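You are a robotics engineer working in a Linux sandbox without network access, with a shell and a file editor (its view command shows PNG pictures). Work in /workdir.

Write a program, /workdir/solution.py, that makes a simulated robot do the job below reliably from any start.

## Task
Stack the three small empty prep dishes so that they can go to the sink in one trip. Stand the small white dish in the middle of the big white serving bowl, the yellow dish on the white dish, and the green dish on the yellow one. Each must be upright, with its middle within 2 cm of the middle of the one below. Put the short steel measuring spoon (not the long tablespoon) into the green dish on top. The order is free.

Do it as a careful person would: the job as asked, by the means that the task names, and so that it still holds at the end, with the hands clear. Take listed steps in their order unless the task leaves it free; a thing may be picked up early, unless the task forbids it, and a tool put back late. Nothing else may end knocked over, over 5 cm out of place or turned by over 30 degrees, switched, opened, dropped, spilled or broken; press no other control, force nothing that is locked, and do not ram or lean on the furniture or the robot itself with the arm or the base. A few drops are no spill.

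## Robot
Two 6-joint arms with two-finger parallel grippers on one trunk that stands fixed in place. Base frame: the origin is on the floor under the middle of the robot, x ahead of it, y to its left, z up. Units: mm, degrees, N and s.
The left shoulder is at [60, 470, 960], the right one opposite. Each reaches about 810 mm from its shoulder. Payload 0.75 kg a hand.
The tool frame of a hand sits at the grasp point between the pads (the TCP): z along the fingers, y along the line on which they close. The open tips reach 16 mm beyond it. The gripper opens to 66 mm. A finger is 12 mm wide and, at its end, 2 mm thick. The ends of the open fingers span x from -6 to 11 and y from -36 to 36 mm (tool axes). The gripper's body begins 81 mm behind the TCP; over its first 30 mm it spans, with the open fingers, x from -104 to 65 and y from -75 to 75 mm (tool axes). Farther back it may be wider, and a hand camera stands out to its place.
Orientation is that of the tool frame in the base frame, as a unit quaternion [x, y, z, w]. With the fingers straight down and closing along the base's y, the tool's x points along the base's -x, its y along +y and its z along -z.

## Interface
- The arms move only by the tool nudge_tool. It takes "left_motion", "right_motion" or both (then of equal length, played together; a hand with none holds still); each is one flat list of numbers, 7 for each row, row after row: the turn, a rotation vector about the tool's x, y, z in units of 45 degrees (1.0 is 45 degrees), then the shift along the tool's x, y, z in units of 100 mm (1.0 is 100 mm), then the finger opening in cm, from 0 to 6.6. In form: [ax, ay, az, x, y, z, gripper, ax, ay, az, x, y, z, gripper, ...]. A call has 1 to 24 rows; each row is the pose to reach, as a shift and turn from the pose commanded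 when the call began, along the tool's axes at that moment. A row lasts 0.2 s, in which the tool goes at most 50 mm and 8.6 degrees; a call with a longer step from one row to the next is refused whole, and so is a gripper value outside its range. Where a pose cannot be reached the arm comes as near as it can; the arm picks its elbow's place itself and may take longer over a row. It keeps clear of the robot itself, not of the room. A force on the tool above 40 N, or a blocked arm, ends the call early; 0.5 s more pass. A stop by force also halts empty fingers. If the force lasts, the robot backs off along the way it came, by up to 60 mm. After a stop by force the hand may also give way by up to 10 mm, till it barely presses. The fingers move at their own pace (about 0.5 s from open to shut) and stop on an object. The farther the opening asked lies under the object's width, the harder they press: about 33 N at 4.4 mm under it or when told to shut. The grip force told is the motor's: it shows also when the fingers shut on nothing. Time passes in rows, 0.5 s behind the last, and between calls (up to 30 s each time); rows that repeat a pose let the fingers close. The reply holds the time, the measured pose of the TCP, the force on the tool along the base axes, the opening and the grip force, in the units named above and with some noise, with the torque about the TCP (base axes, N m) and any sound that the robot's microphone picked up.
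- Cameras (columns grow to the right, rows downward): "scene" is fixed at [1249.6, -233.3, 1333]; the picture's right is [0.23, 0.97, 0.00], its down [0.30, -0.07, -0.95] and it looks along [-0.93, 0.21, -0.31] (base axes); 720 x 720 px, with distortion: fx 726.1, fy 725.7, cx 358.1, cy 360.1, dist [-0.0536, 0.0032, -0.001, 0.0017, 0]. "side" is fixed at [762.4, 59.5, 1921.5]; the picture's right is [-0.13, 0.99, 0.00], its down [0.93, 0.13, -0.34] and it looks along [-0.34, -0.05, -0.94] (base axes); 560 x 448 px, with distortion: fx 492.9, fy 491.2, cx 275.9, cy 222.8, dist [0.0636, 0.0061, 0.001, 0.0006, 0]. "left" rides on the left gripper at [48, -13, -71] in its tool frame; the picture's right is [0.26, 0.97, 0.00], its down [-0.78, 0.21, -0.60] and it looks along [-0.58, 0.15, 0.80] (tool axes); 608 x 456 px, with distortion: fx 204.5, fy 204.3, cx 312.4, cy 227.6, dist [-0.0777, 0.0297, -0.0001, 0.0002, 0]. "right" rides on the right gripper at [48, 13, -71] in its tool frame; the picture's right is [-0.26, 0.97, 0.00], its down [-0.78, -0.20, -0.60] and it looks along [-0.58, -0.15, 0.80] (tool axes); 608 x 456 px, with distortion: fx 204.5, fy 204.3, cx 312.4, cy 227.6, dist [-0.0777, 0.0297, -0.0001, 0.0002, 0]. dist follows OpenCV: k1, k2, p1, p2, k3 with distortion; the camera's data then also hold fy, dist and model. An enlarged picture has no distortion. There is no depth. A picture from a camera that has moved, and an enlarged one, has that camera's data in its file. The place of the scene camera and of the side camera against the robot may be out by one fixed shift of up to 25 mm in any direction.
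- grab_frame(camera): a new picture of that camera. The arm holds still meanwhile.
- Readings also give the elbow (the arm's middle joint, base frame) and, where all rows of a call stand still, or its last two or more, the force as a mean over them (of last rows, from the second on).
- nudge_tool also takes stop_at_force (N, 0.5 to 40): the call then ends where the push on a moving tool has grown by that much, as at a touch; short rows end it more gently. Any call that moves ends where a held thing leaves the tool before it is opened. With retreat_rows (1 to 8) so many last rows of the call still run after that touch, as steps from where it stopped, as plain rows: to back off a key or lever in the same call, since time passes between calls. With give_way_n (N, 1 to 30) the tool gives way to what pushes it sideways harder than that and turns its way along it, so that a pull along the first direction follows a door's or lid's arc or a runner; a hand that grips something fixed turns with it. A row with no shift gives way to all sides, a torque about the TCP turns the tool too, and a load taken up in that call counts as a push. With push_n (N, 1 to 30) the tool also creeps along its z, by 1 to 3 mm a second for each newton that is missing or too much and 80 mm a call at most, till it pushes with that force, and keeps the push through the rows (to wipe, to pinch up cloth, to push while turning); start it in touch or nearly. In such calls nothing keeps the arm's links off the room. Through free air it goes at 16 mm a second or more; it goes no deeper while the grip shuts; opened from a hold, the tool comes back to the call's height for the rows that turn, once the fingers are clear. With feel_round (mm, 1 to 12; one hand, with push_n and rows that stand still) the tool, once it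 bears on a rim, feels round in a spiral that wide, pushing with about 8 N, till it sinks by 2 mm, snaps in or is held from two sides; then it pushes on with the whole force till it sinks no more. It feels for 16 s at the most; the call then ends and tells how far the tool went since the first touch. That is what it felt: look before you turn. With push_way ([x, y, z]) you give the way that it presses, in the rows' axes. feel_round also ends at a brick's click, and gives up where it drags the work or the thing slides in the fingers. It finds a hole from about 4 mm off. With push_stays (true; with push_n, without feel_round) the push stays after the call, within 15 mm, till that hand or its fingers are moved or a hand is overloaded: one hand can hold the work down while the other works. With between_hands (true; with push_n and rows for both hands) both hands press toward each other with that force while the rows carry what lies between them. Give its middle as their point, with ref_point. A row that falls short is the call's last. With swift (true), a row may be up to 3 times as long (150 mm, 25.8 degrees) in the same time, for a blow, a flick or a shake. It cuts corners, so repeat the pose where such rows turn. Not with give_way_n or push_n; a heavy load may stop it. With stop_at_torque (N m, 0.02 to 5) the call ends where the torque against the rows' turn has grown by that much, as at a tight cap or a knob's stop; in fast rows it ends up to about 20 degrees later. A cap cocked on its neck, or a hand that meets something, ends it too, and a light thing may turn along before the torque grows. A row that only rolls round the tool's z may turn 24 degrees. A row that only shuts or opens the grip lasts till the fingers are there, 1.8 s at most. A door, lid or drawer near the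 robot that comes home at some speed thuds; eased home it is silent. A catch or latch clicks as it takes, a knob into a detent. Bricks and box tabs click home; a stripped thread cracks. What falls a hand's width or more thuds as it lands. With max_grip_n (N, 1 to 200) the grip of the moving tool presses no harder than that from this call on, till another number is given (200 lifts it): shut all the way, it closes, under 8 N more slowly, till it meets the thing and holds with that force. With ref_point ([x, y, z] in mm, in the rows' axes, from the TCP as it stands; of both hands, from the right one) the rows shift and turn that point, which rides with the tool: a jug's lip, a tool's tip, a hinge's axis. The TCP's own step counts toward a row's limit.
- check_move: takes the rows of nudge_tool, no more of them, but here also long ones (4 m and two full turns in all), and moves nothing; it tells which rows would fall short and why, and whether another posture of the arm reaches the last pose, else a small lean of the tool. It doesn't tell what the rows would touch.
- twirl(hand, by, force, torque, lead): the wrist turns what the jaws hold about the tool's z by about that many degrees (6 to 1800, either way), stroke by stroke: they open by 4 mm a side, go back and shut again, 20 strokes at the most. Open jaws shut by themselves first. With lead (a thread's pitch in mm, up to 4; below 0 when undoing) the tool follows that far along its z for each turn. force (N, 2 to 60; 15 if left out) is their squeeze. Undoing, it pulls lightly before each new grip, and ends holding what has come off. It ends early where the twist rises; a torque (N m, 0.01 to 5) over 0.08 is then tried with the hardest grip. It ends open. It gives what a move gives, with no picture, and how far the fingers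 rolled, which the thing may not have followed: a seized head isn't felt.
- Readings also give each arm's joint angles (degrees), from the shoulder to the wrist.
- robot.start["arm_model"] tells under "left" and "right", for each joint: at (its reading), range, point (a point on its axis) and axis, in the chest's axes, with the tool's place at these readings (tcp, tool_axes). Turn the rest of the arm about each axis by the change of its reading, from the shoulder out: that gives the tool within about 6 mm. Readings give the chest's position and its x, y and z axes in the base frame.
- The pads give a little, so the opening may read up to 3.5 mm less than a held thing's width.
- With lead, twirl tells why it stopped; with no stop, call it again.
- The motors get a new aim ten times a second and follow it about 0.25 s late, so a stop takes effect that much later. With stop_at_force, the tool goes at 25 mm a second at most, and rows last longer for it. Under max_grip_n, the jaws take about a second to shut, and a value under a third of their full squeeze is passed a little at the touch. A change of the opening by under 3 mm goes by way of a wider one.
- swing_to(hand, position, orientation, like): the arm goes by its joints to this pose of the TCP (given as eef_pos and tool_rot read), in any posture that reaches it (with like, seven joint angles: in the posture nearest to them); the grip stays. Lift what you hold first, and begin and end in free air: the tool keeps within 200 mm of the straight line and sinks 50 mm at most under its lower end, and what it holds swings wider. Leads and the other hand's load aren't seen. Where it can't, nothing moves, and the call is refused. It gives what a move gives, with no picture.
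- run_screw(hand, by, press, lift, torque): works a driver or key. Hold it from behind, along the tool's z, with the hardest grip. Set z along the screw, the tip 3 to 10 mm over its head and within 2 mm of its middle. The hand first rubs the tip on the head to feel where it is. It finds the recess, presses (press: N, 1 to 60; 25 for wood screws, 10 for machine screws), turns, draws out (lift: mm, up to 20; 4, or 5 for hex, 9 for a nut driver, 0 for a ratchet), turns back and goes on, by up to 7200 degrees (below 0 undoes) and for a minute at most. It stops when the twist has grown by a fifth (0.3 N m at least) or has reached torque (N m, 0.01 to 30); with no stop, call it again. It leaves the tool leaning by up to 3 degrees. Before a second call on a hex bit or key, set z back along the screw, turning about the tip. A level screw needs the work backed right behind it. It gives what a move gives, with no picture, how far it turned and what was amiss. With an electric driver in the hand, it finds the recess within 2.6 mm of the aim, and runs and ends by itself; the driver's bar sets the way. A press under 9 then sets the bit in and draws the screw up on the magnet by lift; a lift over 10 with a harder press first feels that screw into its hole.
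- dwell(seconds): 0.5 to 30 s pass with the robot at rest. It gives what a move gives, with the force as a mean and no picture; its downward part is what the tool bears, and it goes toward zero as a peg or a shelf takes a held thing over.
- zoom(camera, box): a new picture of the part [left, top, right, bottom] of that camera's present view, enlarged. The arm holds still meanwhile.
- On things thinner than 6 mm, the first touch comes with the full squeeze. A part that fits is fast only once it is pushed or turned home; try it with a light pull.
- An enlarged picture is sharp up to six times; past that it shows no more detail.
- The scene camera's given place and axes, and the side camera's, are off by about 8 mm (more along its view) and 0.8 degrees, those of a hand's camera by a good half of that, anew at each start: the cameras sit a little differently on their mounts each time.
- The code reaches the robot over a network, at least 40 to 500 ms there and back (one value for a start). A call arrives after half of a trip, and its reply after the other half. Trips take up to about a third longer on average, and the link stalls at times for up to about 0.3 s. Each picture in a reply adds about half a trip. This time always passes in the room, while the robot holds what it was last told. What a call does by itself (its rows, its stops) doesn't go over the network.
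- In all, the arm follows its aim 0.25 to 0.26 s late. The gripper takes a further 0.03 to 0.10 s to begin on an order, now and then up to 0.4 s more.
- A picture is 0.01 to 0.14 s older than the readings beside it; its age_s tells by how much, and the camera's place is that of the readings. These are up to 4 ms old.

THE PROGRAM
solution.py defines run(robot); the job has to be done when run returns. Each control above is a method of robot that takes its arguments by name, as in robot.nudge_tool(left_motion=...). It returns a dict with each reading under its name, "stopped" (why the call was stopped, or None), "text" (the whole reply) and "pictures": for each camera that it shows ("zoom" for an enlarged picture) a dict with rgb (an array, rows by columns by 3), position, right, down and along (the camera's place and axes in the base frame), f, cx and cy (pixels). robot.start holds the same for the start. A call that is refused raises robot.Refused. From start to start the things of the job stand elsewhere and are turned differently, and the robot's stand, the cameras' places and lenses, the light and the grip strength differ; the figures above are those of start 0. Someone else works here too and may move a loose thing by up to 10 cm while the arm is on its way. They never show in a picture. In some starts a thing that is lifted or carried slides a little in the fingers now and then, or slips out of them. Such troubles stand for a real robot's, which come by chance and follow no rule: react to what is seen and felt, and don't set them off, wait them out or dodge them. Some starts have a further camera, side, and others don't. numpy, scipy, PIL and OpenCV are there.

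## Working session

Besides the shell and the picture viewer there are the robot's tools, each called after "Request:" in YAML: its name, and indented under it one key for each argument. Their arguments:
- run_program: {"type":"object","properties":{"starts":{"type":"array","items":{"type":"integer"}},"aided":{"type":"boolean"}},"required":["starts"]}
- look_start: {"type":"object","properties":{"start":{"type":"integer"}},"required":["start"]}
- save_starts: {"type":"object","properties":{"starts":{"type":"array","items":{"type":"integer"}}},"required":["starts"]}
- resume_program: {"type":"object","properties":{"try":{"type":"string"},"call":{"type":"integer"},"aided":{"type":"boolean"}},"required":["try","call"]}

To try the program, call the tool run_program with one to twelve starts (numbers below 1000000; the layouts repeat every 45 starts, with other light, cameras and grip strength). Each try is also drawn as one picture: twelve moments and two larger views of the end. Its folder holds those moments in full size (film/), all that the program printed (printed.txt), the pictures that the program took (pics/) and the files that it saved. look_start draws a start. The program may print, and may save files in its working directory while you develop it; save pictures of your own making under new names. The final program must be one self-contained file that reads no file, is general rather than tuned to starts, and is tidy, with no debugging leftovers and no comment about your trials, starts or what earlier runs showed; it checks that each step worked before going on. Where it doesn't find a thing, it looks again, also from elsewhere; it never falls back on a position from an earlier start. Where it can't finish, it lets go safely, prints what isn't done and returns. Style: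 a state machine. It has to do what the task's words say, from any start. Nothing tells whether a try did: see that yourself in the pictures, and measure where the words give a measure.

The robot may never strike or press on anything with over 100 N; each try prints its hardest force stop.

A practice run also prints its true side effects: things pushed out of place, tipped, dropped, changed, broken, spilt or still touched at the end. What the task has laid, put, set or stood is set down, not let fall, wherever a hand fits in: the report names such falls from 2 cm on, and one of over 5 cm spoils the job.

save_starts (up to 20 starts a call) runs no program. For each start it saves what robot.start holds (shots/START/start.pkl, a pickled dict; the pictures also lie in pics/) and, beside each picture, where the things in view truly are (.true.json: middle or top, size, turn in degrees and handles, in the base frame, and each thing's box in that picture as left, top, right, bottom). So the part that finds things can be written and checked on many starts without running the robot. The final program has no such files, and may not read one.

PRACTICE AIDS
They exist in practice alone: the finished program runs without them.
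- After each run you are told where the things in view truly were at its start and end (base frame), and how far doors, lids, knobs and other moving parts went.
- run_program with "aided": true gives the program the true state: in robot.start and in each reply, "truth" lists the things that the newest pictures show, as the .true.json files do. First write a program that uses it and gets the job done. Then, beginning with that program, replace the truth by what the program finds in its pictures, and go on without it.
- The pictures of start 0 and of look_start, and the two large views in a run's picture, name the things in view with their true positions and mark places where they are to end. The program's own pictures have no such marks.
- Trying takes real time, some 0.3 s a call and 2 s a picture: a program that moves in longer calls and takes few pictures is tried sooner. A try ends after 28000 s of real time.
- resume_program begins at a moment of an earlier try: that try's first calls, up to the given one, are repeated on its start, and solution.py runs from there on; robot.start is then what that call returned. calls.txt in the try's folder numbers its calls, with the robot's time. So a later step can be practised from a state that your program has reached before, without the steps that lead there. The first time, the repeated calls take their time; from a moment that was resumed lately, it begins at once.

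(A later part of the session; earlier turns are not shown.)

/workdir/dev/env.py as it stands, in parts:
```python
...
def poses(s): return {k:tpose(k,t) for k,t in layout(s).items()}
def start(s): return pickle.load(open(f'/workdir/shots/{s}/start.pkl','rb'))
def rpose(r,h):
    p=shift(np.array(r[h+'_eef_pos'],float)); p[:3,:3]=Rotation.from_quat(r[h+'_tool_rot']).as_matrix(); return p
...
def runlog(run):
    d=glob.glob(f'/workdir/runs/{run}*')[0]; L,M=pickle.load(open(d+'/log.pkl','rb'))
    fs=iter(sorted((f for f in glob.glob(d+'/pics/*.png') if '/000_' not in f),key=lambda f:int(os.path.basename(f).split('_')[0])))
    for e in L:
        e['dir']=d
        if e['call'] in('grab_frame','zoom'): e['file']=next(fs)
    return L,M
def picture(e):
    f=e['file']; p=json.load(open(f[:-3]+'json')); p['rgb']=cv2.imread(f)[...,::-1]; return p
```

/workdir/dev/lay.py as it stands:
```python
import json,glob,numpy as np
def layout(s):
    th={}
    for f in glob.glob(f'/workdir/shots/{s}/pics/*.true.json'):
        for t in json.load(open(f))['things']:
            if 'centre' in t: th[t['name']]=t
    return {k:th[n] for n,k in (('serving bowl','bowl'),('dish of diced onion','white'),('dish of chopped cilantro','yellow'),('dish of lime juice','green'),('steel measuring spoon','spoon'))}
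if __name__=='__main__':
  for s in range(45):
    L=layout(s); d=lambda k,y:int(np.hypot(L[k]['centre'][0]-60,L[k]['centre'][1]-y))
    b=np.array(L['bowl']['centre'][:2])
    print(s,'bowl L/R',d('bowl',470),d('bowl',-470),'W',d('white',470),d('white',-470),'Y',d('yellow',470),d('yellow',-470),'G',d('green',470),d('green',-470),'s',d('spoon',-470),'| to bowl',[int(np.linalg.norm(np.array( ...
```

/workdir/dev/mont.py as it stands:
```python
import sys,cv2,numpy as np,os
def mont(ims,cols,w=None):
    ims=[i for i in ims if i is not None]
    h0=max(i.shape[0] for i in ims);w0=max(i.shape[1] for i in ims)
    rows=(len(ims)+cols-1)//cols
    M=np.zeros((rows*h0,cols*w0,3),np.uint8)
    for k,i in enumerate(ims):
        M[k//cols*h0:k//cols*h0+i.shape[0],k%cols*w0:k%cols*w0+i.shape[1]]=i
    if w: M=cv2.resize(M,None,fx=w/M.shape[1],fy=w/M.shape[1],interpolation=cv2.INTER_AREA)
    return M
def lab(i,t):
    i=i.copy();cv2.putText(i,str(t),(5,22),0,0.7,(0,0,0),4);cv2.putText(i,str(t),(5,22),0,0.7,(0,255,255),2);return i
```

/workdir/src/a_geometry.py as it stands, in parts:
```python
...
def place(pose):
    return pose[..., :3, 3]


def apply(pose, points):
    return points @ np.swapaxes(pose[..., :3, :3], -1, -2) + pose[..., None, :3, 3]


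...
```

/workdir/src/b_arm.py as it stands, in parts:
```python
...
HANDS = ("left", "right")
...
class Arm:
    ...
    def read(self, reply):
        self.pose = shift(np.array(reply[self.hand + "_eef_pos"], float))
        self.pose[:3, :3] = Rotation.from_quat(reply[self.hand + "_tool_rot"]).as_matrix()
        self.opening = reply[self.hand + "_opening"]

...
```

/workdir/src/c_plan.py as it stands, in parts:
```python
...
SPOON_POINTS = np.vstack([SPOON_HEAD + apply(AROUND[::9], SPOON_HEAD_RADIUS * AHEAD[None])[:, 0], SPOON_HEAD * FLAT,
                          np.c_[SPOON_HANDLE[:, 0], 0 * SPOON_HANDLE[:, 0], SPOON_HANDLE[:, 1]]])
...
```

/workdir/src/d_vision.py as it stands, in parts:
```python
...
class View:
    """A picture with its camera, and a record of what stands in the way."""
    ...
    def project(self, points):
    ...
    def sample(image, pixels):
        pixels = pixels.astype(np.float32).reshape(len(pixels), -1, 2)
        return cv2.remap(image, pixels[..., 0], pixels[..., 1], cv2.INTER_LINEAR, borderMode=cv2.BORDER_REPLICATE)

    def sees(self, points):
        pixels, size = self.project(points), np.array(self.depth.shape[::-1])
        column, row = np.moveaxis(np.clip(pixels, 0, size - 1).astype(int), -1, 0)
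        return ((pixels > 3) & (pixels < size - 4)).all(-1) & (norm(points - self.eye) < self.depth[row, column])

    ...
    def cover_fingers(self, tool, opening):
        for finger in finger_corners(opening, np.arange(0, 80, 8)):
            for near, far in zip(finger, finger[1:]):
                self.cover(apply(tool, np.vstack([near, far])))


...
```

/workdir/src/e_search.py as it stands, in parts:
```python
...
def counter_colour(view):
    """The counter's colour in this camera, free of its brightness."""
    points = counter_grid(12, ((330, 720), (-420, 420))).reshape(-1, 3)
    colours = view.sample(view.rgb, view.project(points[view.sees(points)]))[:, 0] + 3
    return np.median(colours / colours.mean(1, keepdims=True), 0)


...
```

View /tmp/m1.jpg

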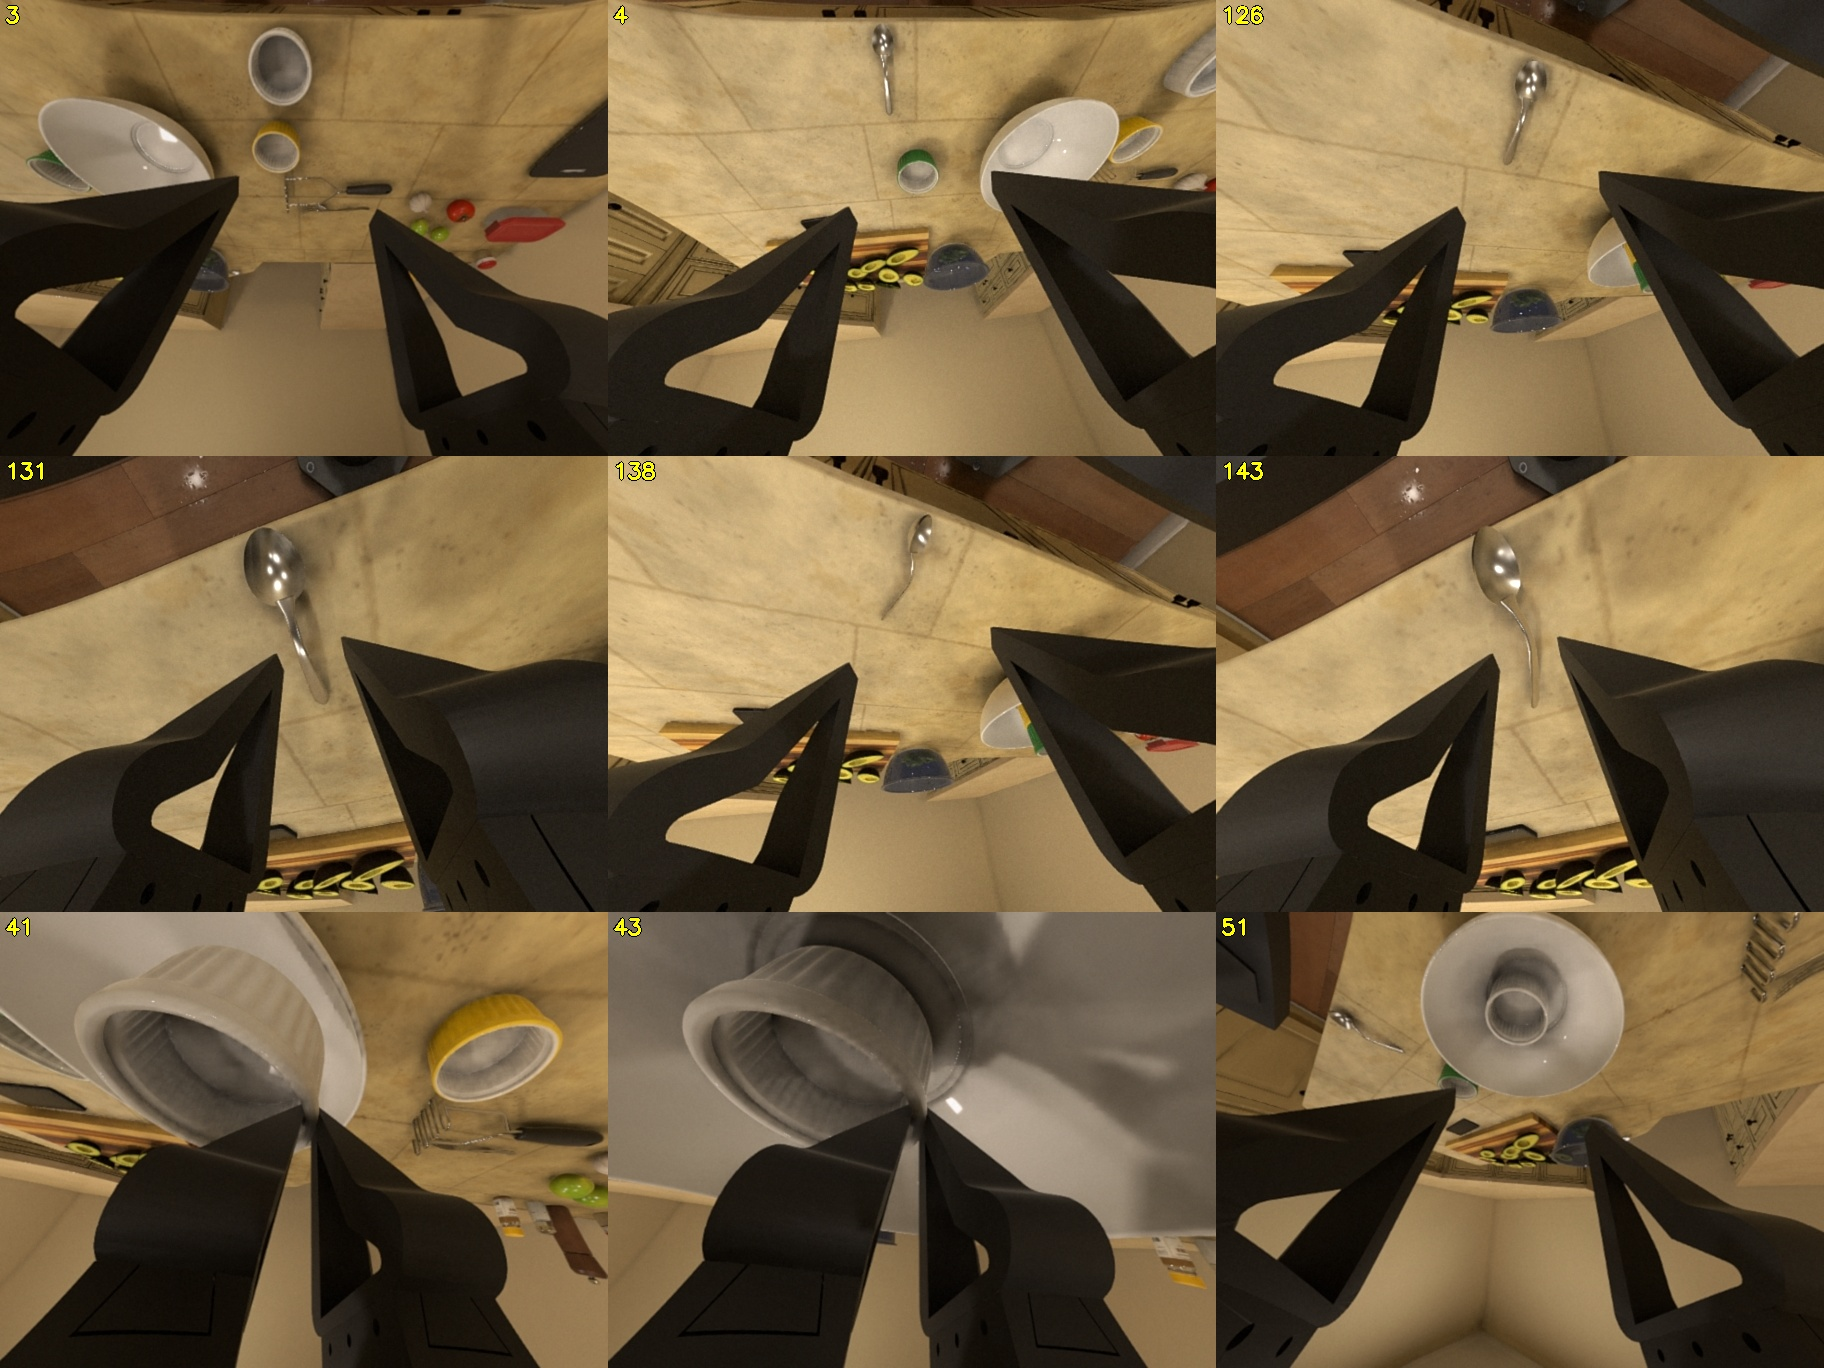

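```bash
cd /workdir; cat >> dev/env.py <<'E'
def logview(e):
    p=picture(e); h=e['kw']['camera']; L=e
    if h not in HANDS: return View(p)
    cam=View(p).camera; return p,h
def rect(v,c,half=90,step=.5,z=8):
    g=np.stack(np.broadcast_arrays(*np.ogrid[c[0]-half:c[0]+half:step,c[1]-half:c[1]+half:step],910.+z),-1); return v.sample(v.rgb,v.project(g))
E
cat > /tmp/v.py <<'E'
exec(open('/workdir/dev/env.py').read())
L,M=runlog('009'); V=[]
for n in (4,126,131,138,143,198): e=L[n-1]; v=View(picture(e)); v.counter=e['tints']['right'] if n>4 else counter_colour(v); V.append((n,v,e['T']['spoon']['centre']))
for s in range(60):
    r=start(s); v=View(r['pictures']['right']); v.cover_fingers(rpose(r,'right'),66); T=poses(s)['spoon']; v.counter=counter_colour(v)
    if v.sees(apply(T,SPOON_POINTS)).all() and len(V)<18: V.append((f's{s}',v,place(T)))
ims=[]
for n,v,c in V:
    a=rect(v,c,100,.8); lg=np.log((a+3)/v.counter); b=lg[...,2]-lg[...,0]
    ims+=[lab(np.clip(a[...,::-1]*1.2,0,255).astype(np.uint8),n),cv2.cvtColor(np.clip(100+b*400,0,255).astype(np.uint8),cv2.COLOR_GRAY2BGR)]
cv2.imwrite('/tmp/m1.jpg',mont(ims,8))
E
python /tmp/v.py
```

```text
(no output)
```

View /tmp/m1.jpg

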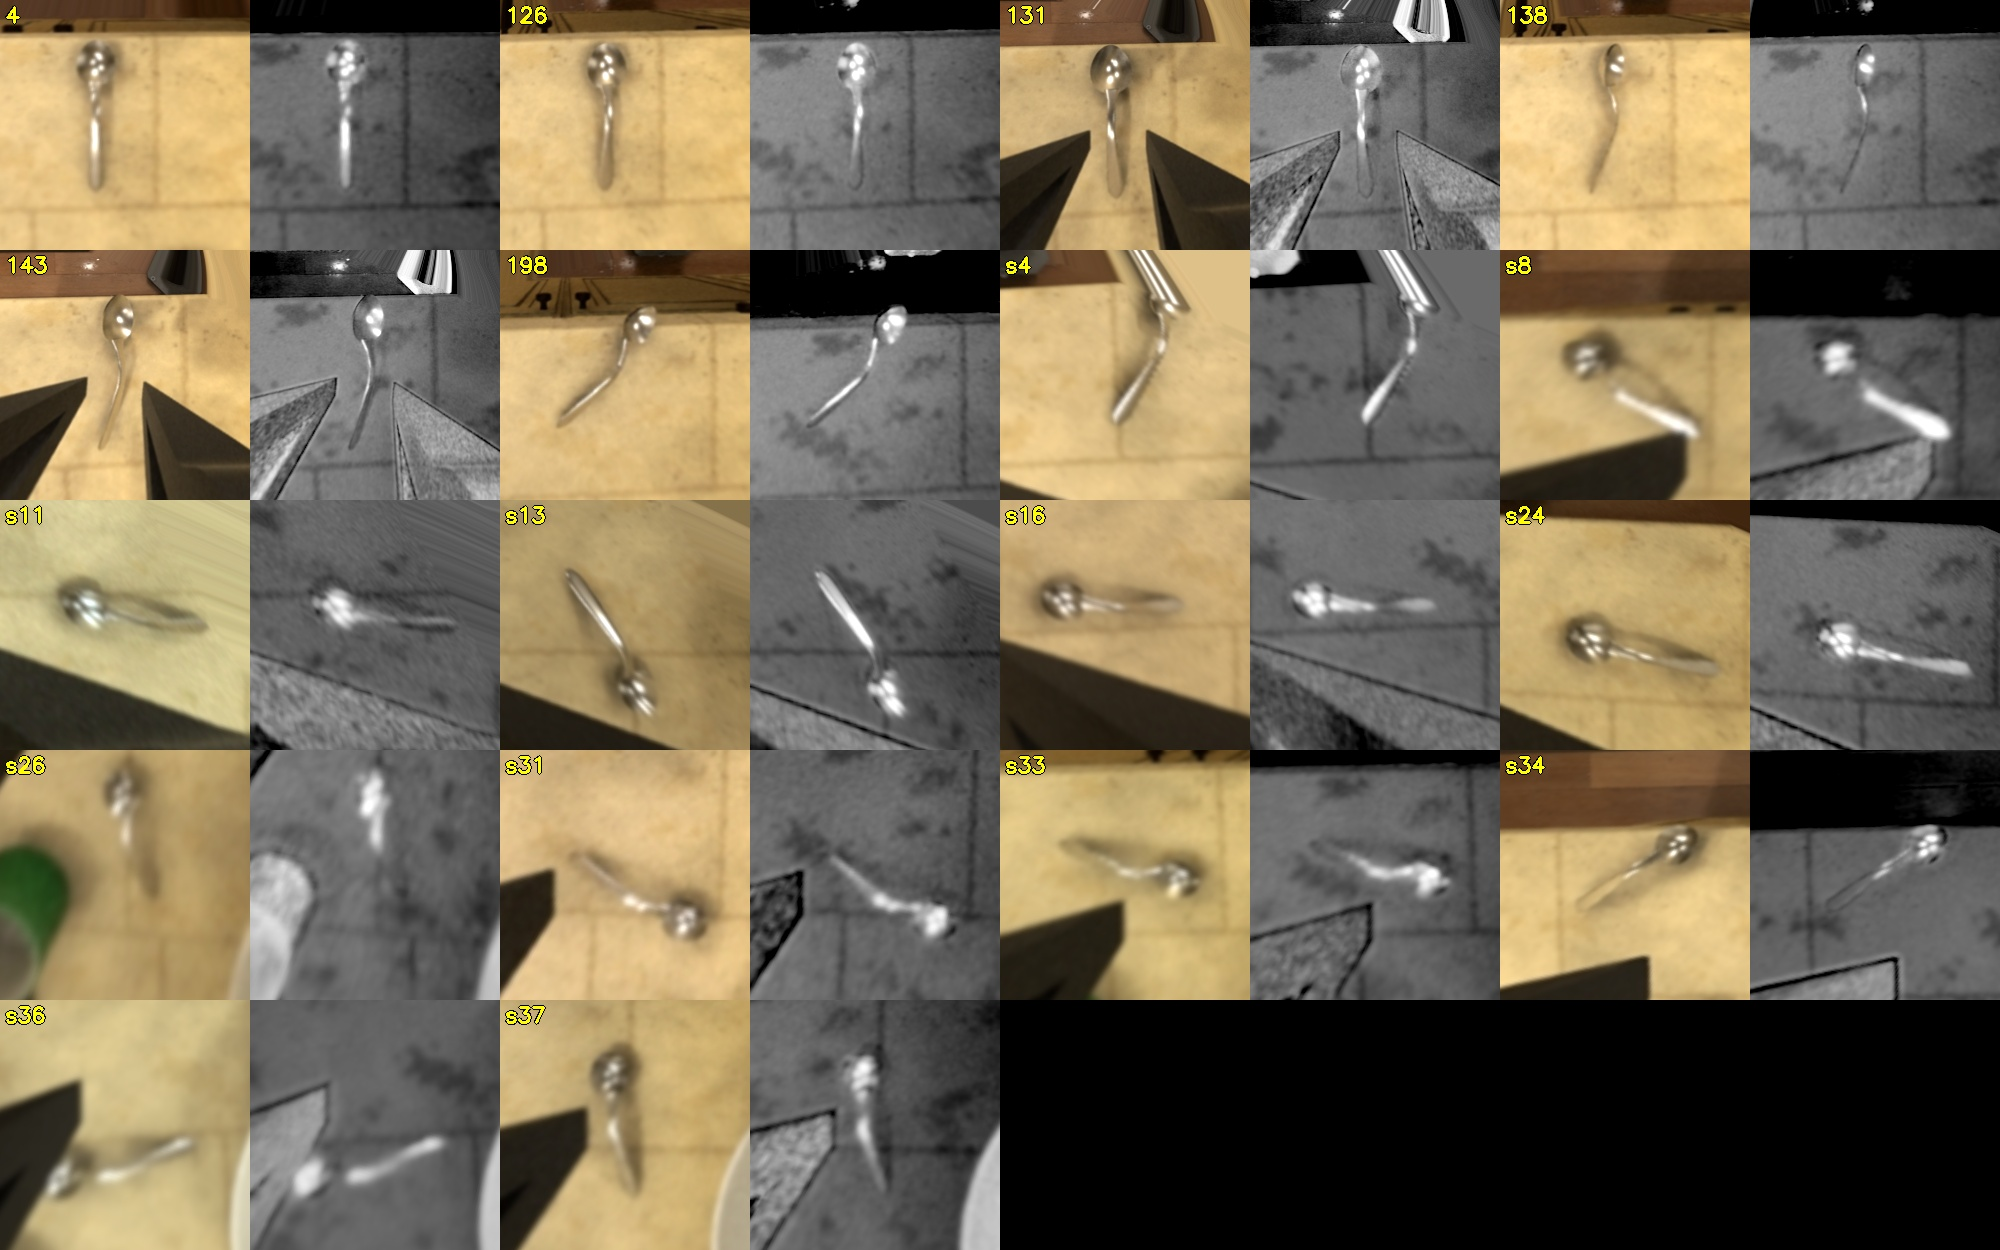

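```bash
cd /workdir && ls && wc -l src/* dev/* && cat src/a_geometry.py src/b_arm.py
```

```text
dev
pics
runs
shots
solution.py
src
start0
   93 src/a_geometry.py
  166 src/b_arm.py
  164 src/c_plan.py
  185 src/d_vision.py
   87 src/e_search.py
  420 src/f_job.py
   51 dev/arm0.py
    3 dev/build.sh
   34 dev/env.py
   43 dev/exp1.py
   15 dev/exp2.py
   49 dev/exp3.py
   55 dev/hook.py
   27 dev/kin.py
   12 dev/lay.py
   12 dev/mont.py
   19 dev/t1.py
   12 dev/tab.py
   21 dev/tplan.py
  130 dev/vis.py
 1598 total
"""Stack the white, yellow and green dish in the serving bowl and put the measuring spoon on top.

Lengths are in mm and poses are 4 x 4 matrices in the base frame. The frame of a dish or of the bowl
sits in the middle of its rim with z up; that of the spoon sits under its middle, x toward its head.
"""
from dataclasses import dataclass
from enum import Enum, auto

import cv2
import numpy as np
from scipy.spatial import cKDTree
from scipy.spatial.transform import Rotation

# ------------------------------------------------------------------------------------------ things

COUNTER = 910.0
DISHES = ("white", "yellow", "green")
DISH_HEIGHT, DISH_RADIUS, DISH_WALL, DISH_DEPTH = 46.0, 44.5, 42.0, 39.0
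BOWL_HEIGHT, BOWL_RADIUS, BOWL_DEPTH = 100.0, 125.0, 92.0
SPOON_HEAD, SPOON_HEAD_RADIUS = np.array([47.5, 0.0, 13.0]), 15.0
# Along the spoon's handle: x, height, half width.
SPOON_HANDLE = np.array([[-62, 2, 3], [-54, 3, 5.5], [-20, 11, 4], [5, 16, 2.8], [20, 18, 2.3], [31, 14, 3]])
# Radius and height of the middle of the wall.
BOWL_SECTION = np.array([[122.5, -3], [117.5, -25], [109.5, -45], [98, -62], [82, -77], [65, -89], [48, -95], [0, -95]])
DISH_SECTION = np.array([[42, -3], [40, -43], [0, -43]])

# ---------------------------------------------------------------------------------------- geometry

AHEAD, LEFT, UP = np.eye(3)
FLAT = np.array([1.0, 1.0, 0.0])


def norm(v):
    return np.linalg.norm(v, axis=-1)


def unit(v):
    return v / np.maximum(norm(v), 1e-9)[..., None]


def shift(v):
    pose = np.tile(np.eye(4), np.shape(v)[:-1] + (1, 1))
    pose[..., :3, 3] = v
    return pose


def spin(vector):
    """The turn by a rotation vector in radians."""
    pose = shift(np.zeros(np.shape(vector)))
    pose[..., :3, :3] = Rotation.from_rotvec(vector).as_matrix()
    return pose


def turn(axis, degrees):
    return spin(np.multiply.outer(np.radians(degrees), axis))


def place(pose):
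    return pose[..., :3, 3]


def apply(pose, points):
    return points @ np.swapaxes(pose[..., :3, :3], -1, -2) + pose[..., None, :3, 3]


def relative(base, pose):
    return np.linalg.inv(base) @ pose


def twist(start, end):
    """The shift and the rotation vector, in base axes, that lead from one pose to another."""
    return np.r_[place(end) - place(start), Rotation.from_matrix(end[:3, :3] @ start[:3, :3].T).as_rotvec()]


def moved(pose, step):
    """The pose shifted and turned about its own origin by a twist."""
    return shift(place(pose) + step[:3]) @ spin(step[3:]) @ shift(-place(pose)) @ pose


def lean(pose):
    """Degrees by which a thing is off upright."""
    return np.degrees(np.arccos(np.clip(pose[2, 2], -1, 1)))


def apart(a, b):
    """Level distance of two poses."""
    return norm((place(a) - place(b)) * FLAT)


def bearing(v):
    return np.degrees(np.arctan2(v[..., 1], v[..., 0]))


# --------------------------------------------------------------------------------------------- arm

HANDS = ("left", "right")
SIDE = {"left": 1, "right": -1}
SHOULDER = {hand: np.array([60.0, 470.0 * SIDE[hand], 960.0]) for hand in HANDS}
UPPER_ARM, FOREARM, HAND_LENGTH = np.array([60.0, 0.0, 300.0]), 300.0, 199.7
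FINGERTIP = np.array([3.5, 0.0, 16.0])
STRETCH = 594.0  # from shoulder to wrist; a straighter arm is hard to steer
JOINT_AXES = np.array([UP, LEFT, LEFT, UP, LEFT, UP])
JOINT_RANGE = np.radians([[-170, -98, 14, -168, 15, -172], [170, 67, 172, 168, 121, 172]])
FINGERS_DOWN = turn(LEFT, 180)
WIDE_OPEN = 66.0


def wrist(hand, pose):
    return place(pose) - HAND_LENGTH * pose[..., :3, 2] - SHOULDER[hand]


def joints_for(hand, pose):
    """Joint angles, elbow up, for one tool pose or many."""
    w = wrist(hand, pose)
    upper, kink = norm(UPPER_ARM), np.arctan2(UPPER_ARM[0], UPPER_ARM[2])
    bend = np.arccos(np.clip((norm(w) ** 2 - upper ** 2 - FOREARM ** 2) / (2 * upper * FOREARM), -1, 1))
    yaw = np.arctan2(w[..., 1], w[..., 0])
    pitch = np.arctan2(norm(w * FLAT), w[..., 2]) - np.arctan2(FOREARM * np.sin(bend), upper + FOREARM * np.cos(bend))
    m = turn(LEFT, -np.degrees(pitch + bend)) @ turn(UP, -np.degrees(yaw)) @ pose
    return np.stack([yaw, pitch - kink, bend + kink, np.arctan2(m[..., 1, 2], m[..., 0, 2]),
                     np.arccos(np.clip(m[..., 2, 2], -1, 1)), np.arctan2(m[..., 2, 1], -m[..., 2, 0])], -1)


def pose_for(hand, joints):
    """The tool pose at these joint angles, and its Jacobian."""
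    pose, frames = shift(SHOULDER[hand]), []
    links = np.array([0 * UP, UPPER_ARM, FOREARM * UP, 0 * UP, 0 * UP, HAND_LENGTH * UP])
    for rotation, link in zip(spin(JOINT_AXES * joints[:, None]), shift(links)):
        frames.append(pose)
        pose = pose @ rotation @ link
    axes = np.array([frame[:3, :3] @ axis for frame, axis in zip(frames, JOINT_AXES)])
    return pose, np.vstack([np.cross(axes, place(pose) - place(np.array(frames))).T, axes.T])


def within_reach(hand, pose):
    """The pose, drawn level toward the shoulder as far as the arm's length demands."""
    w = wrist(hand, pose)
    excess = norm(w * FLAT) - np.sqrt(np.maximum(STRETCH ** 2 - w[..., 2] ** 2, 0))
    return shift(-unit(w * FLAT) * np.maximum(excess, 0)[..., None]) @ pose


def raised(hand, pose, height):
    return within_reach(hand, shift(np.multiply.outer(height, UP)) @ pose)


class Stopped(Exception):
    """The robot ended a move early."""


class Arm:
    """One arm, steered by its measured pose.

    Friction leaves each joint behind its command by some slack, to the side it came from. The command
    leads by that slack and by a steady offset; a Kalman filter learns both from where the moves end.
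    """

    def __init__(self, robot, hand):
        self.robot, self.hand = robot, hand
        self.read(robot.start)
        self.command, self.jaws = self.pose, WIDE_OPEN
        slack = np.radians([0.12, 1.4, 0.55, 0.12, 0.25, 0.08])
        self.model = np.r_[np.zeros(6), slack]
        self.doubt = np.diag(np.r_[[6.0] * 3, [0.02] * 3, 0.3 * slack] ** 2)

    def read(self, reply):
        self.pose = shift(np.array(reply[self.hand + "_eef_pos"], float))
        self.pose[:3, :3] = Rotation.from_quat(reply[self.hand + "_tool_rot"]).as_matrix()
        self.opening = reply[self.hand + "_opening"]

    def burden(self, pose):
        """How the slack of each joint grows with the arm's overhang."""
        return np.r_[1, max(norm((place(pose) - SHOULDER[self.hand]) * FLAT) / 600, 0.6), 1, 1, 1, 1]

    def send(self, poses):
        """Command these poses, one a row."""
        for first in range(0, len(poses), 24):
            rows = []
            for pose in poses[first:first + 24]:
                step = twist(np.eye(4), relative(self.command, pose))
                rows += [*np.degrees(step[3:]) / 45, *step[:3] / 100, self.jaws / 10]
            reply = self.robot.nudge_tool(**{self.hand + "_motion": [float(value) for value in rows]})
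            self.command = pose
            self.read(reply)
            if reply["stopped"]:
                self.command = self.pose
                self.doubt[:6, :6] += np.diag(np.r_[[8.0] * 3, [0.02] * 3] ** 2)
                raise Stopped(reply["stopped"])

    def follow(self, path, touching=False):
        """Lead the joints through these angles. A move that may end in touch teaches nothing."""
        start = last = joints_for(self.hand, self.pose)
        gap, jacobian = twist(self.pose, self.command), pose_for(self.hand, start)[1]
        slack = self.model[6:] * self.burden(self.pose)
        lead = np.clip(np.linalg.solve(jacobian, gap - self.model[:6]), -slack, slack)
        offset = twist(pose_for(self.hand, start + lead)[0], self.command)
        way, run, poses = np.zeros(6), np.zeros(6), [self.command]
        for joints in path:
            step = np.where(np.abs(joints - last) > np.radians(0.08), joints - last, 0)
            run = np.where(step * way < 0, 0, run) + np.abs(step)
            way, last = np.where(step, np.sign(step), way), last + step
            slack = self.model[6:] * self.burden(pose_for(self.hand, joints)[0])
            lead = np.where(step, way * slack, lead)
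            before = poses[-1]
            step = twist(before, moved(pose_for(self.hand, joints + lead)[0], offset))
            count = int(max(norm(step[:3]) / 45, np.degrees(norm(step[3:])) / 8)) + 1
            poses += [moved(before, step * (i + 1) / count) for i in range(count)]
        self.send(poses[1:] + poses[-1:])
        if not touching:
            went = joints_for(self.hand, self.pose) - start
            self.learn(way * ((run > np.radians(0.5)) | (way * went > np.radians(0.15))), np.abs(went[:5]).max())

    def learn(self, way, distance):
        """Update offset and slack; a joint with no clear way may stand anywhere in its slack."""
        jacobian = pose_for(self.hand, joints_for(self.hand, self.pose))[1] * self.burden(self.pose)
        slack = self.model[6:]
        self.doubt += np.diag(np.r_[[0.5 + 12 * distance] * 3, [0.001 + 0.02 * distance] * 3,
                                    slack * (0.02 + 0.15 * distance)] ** 2)
        effect = np.hstack([np.eye(6), jacobian * way])
        noise = jacobian @ np.diag((slack * np.where(way, 0.12, 1.0)) ** 2) @ jacobian.T
        noise += np.diag(np.r_[[0.3] * 3, [0.001] * 3] ** 2)
        gain = self.doubt @ effect.T @ np.linalg.inv(effect @ self.doubt @ effect.T + noise)
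        self.model += gain @ (twist(self.pose, self.command) - effect @ self.model)
        self.model[6:] = np.clip(self.model[6:], 0, np.radians(2.5))
        self.doubt -= gain @ effect @ self.doubt

    def straight(self, start, goal, pace):
        step = twist(start, goal)
        count = int(max(norm(step[:3]), 5 * np.degrees(norm(step[3:]))) / pace) + 1
        return [joints_for(self.hand, within_reach(self.hand, moved(start, step * (i + 1) / count))) for i in range(count)]

    def line(self, *goals, pace=20.0, touching=False):
        """Go straight from goal to goal, at so many mm a row."""
        legs = [self.straight(start, goal, pace) for start, goal in zip((self.pose,) + goals, goals)]
        self.follow(sum(legs, []), touching)

    def settle(self, goal, tolerance=2.0, pace=12.0):
        for _ in range(3):
            self.line(goal, pace=pace)
            if norm(place(goal) - place(self.pose)) < tolerance:
                break

    def swing(self, goal):
        """Go by the joints, which never winds the wrist up, and never dip under the lower end."""
        start, end = joints_for(self.hand, self.pose), joints_for(self.hand, goal)
        count = int(np.degrees(np.abs(end - start) * [1.5, 1.5, 1, 1, 1, 0.7]).max() / 3.5) + 2
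        floor, path = min(self.pose[2, 3], goal[2, 3]), []
        for share in (1 - np.cos(np.pi * np.arange(1, count + 1) / count)) / 2:
            joints = start + (end - start) * share
            pose = pose_for(self.hand, joints)[0]
            if pose[2, 3] < floor - 2:
                joints = joints_for(self.hand, raised(self.hand, pose, floor - pose[2, 3]))
            path.append(joints)
        self.follow(path)

    def grip(self, opening):
        self.jaws = opening
        self.send([self.command] * 4)
```

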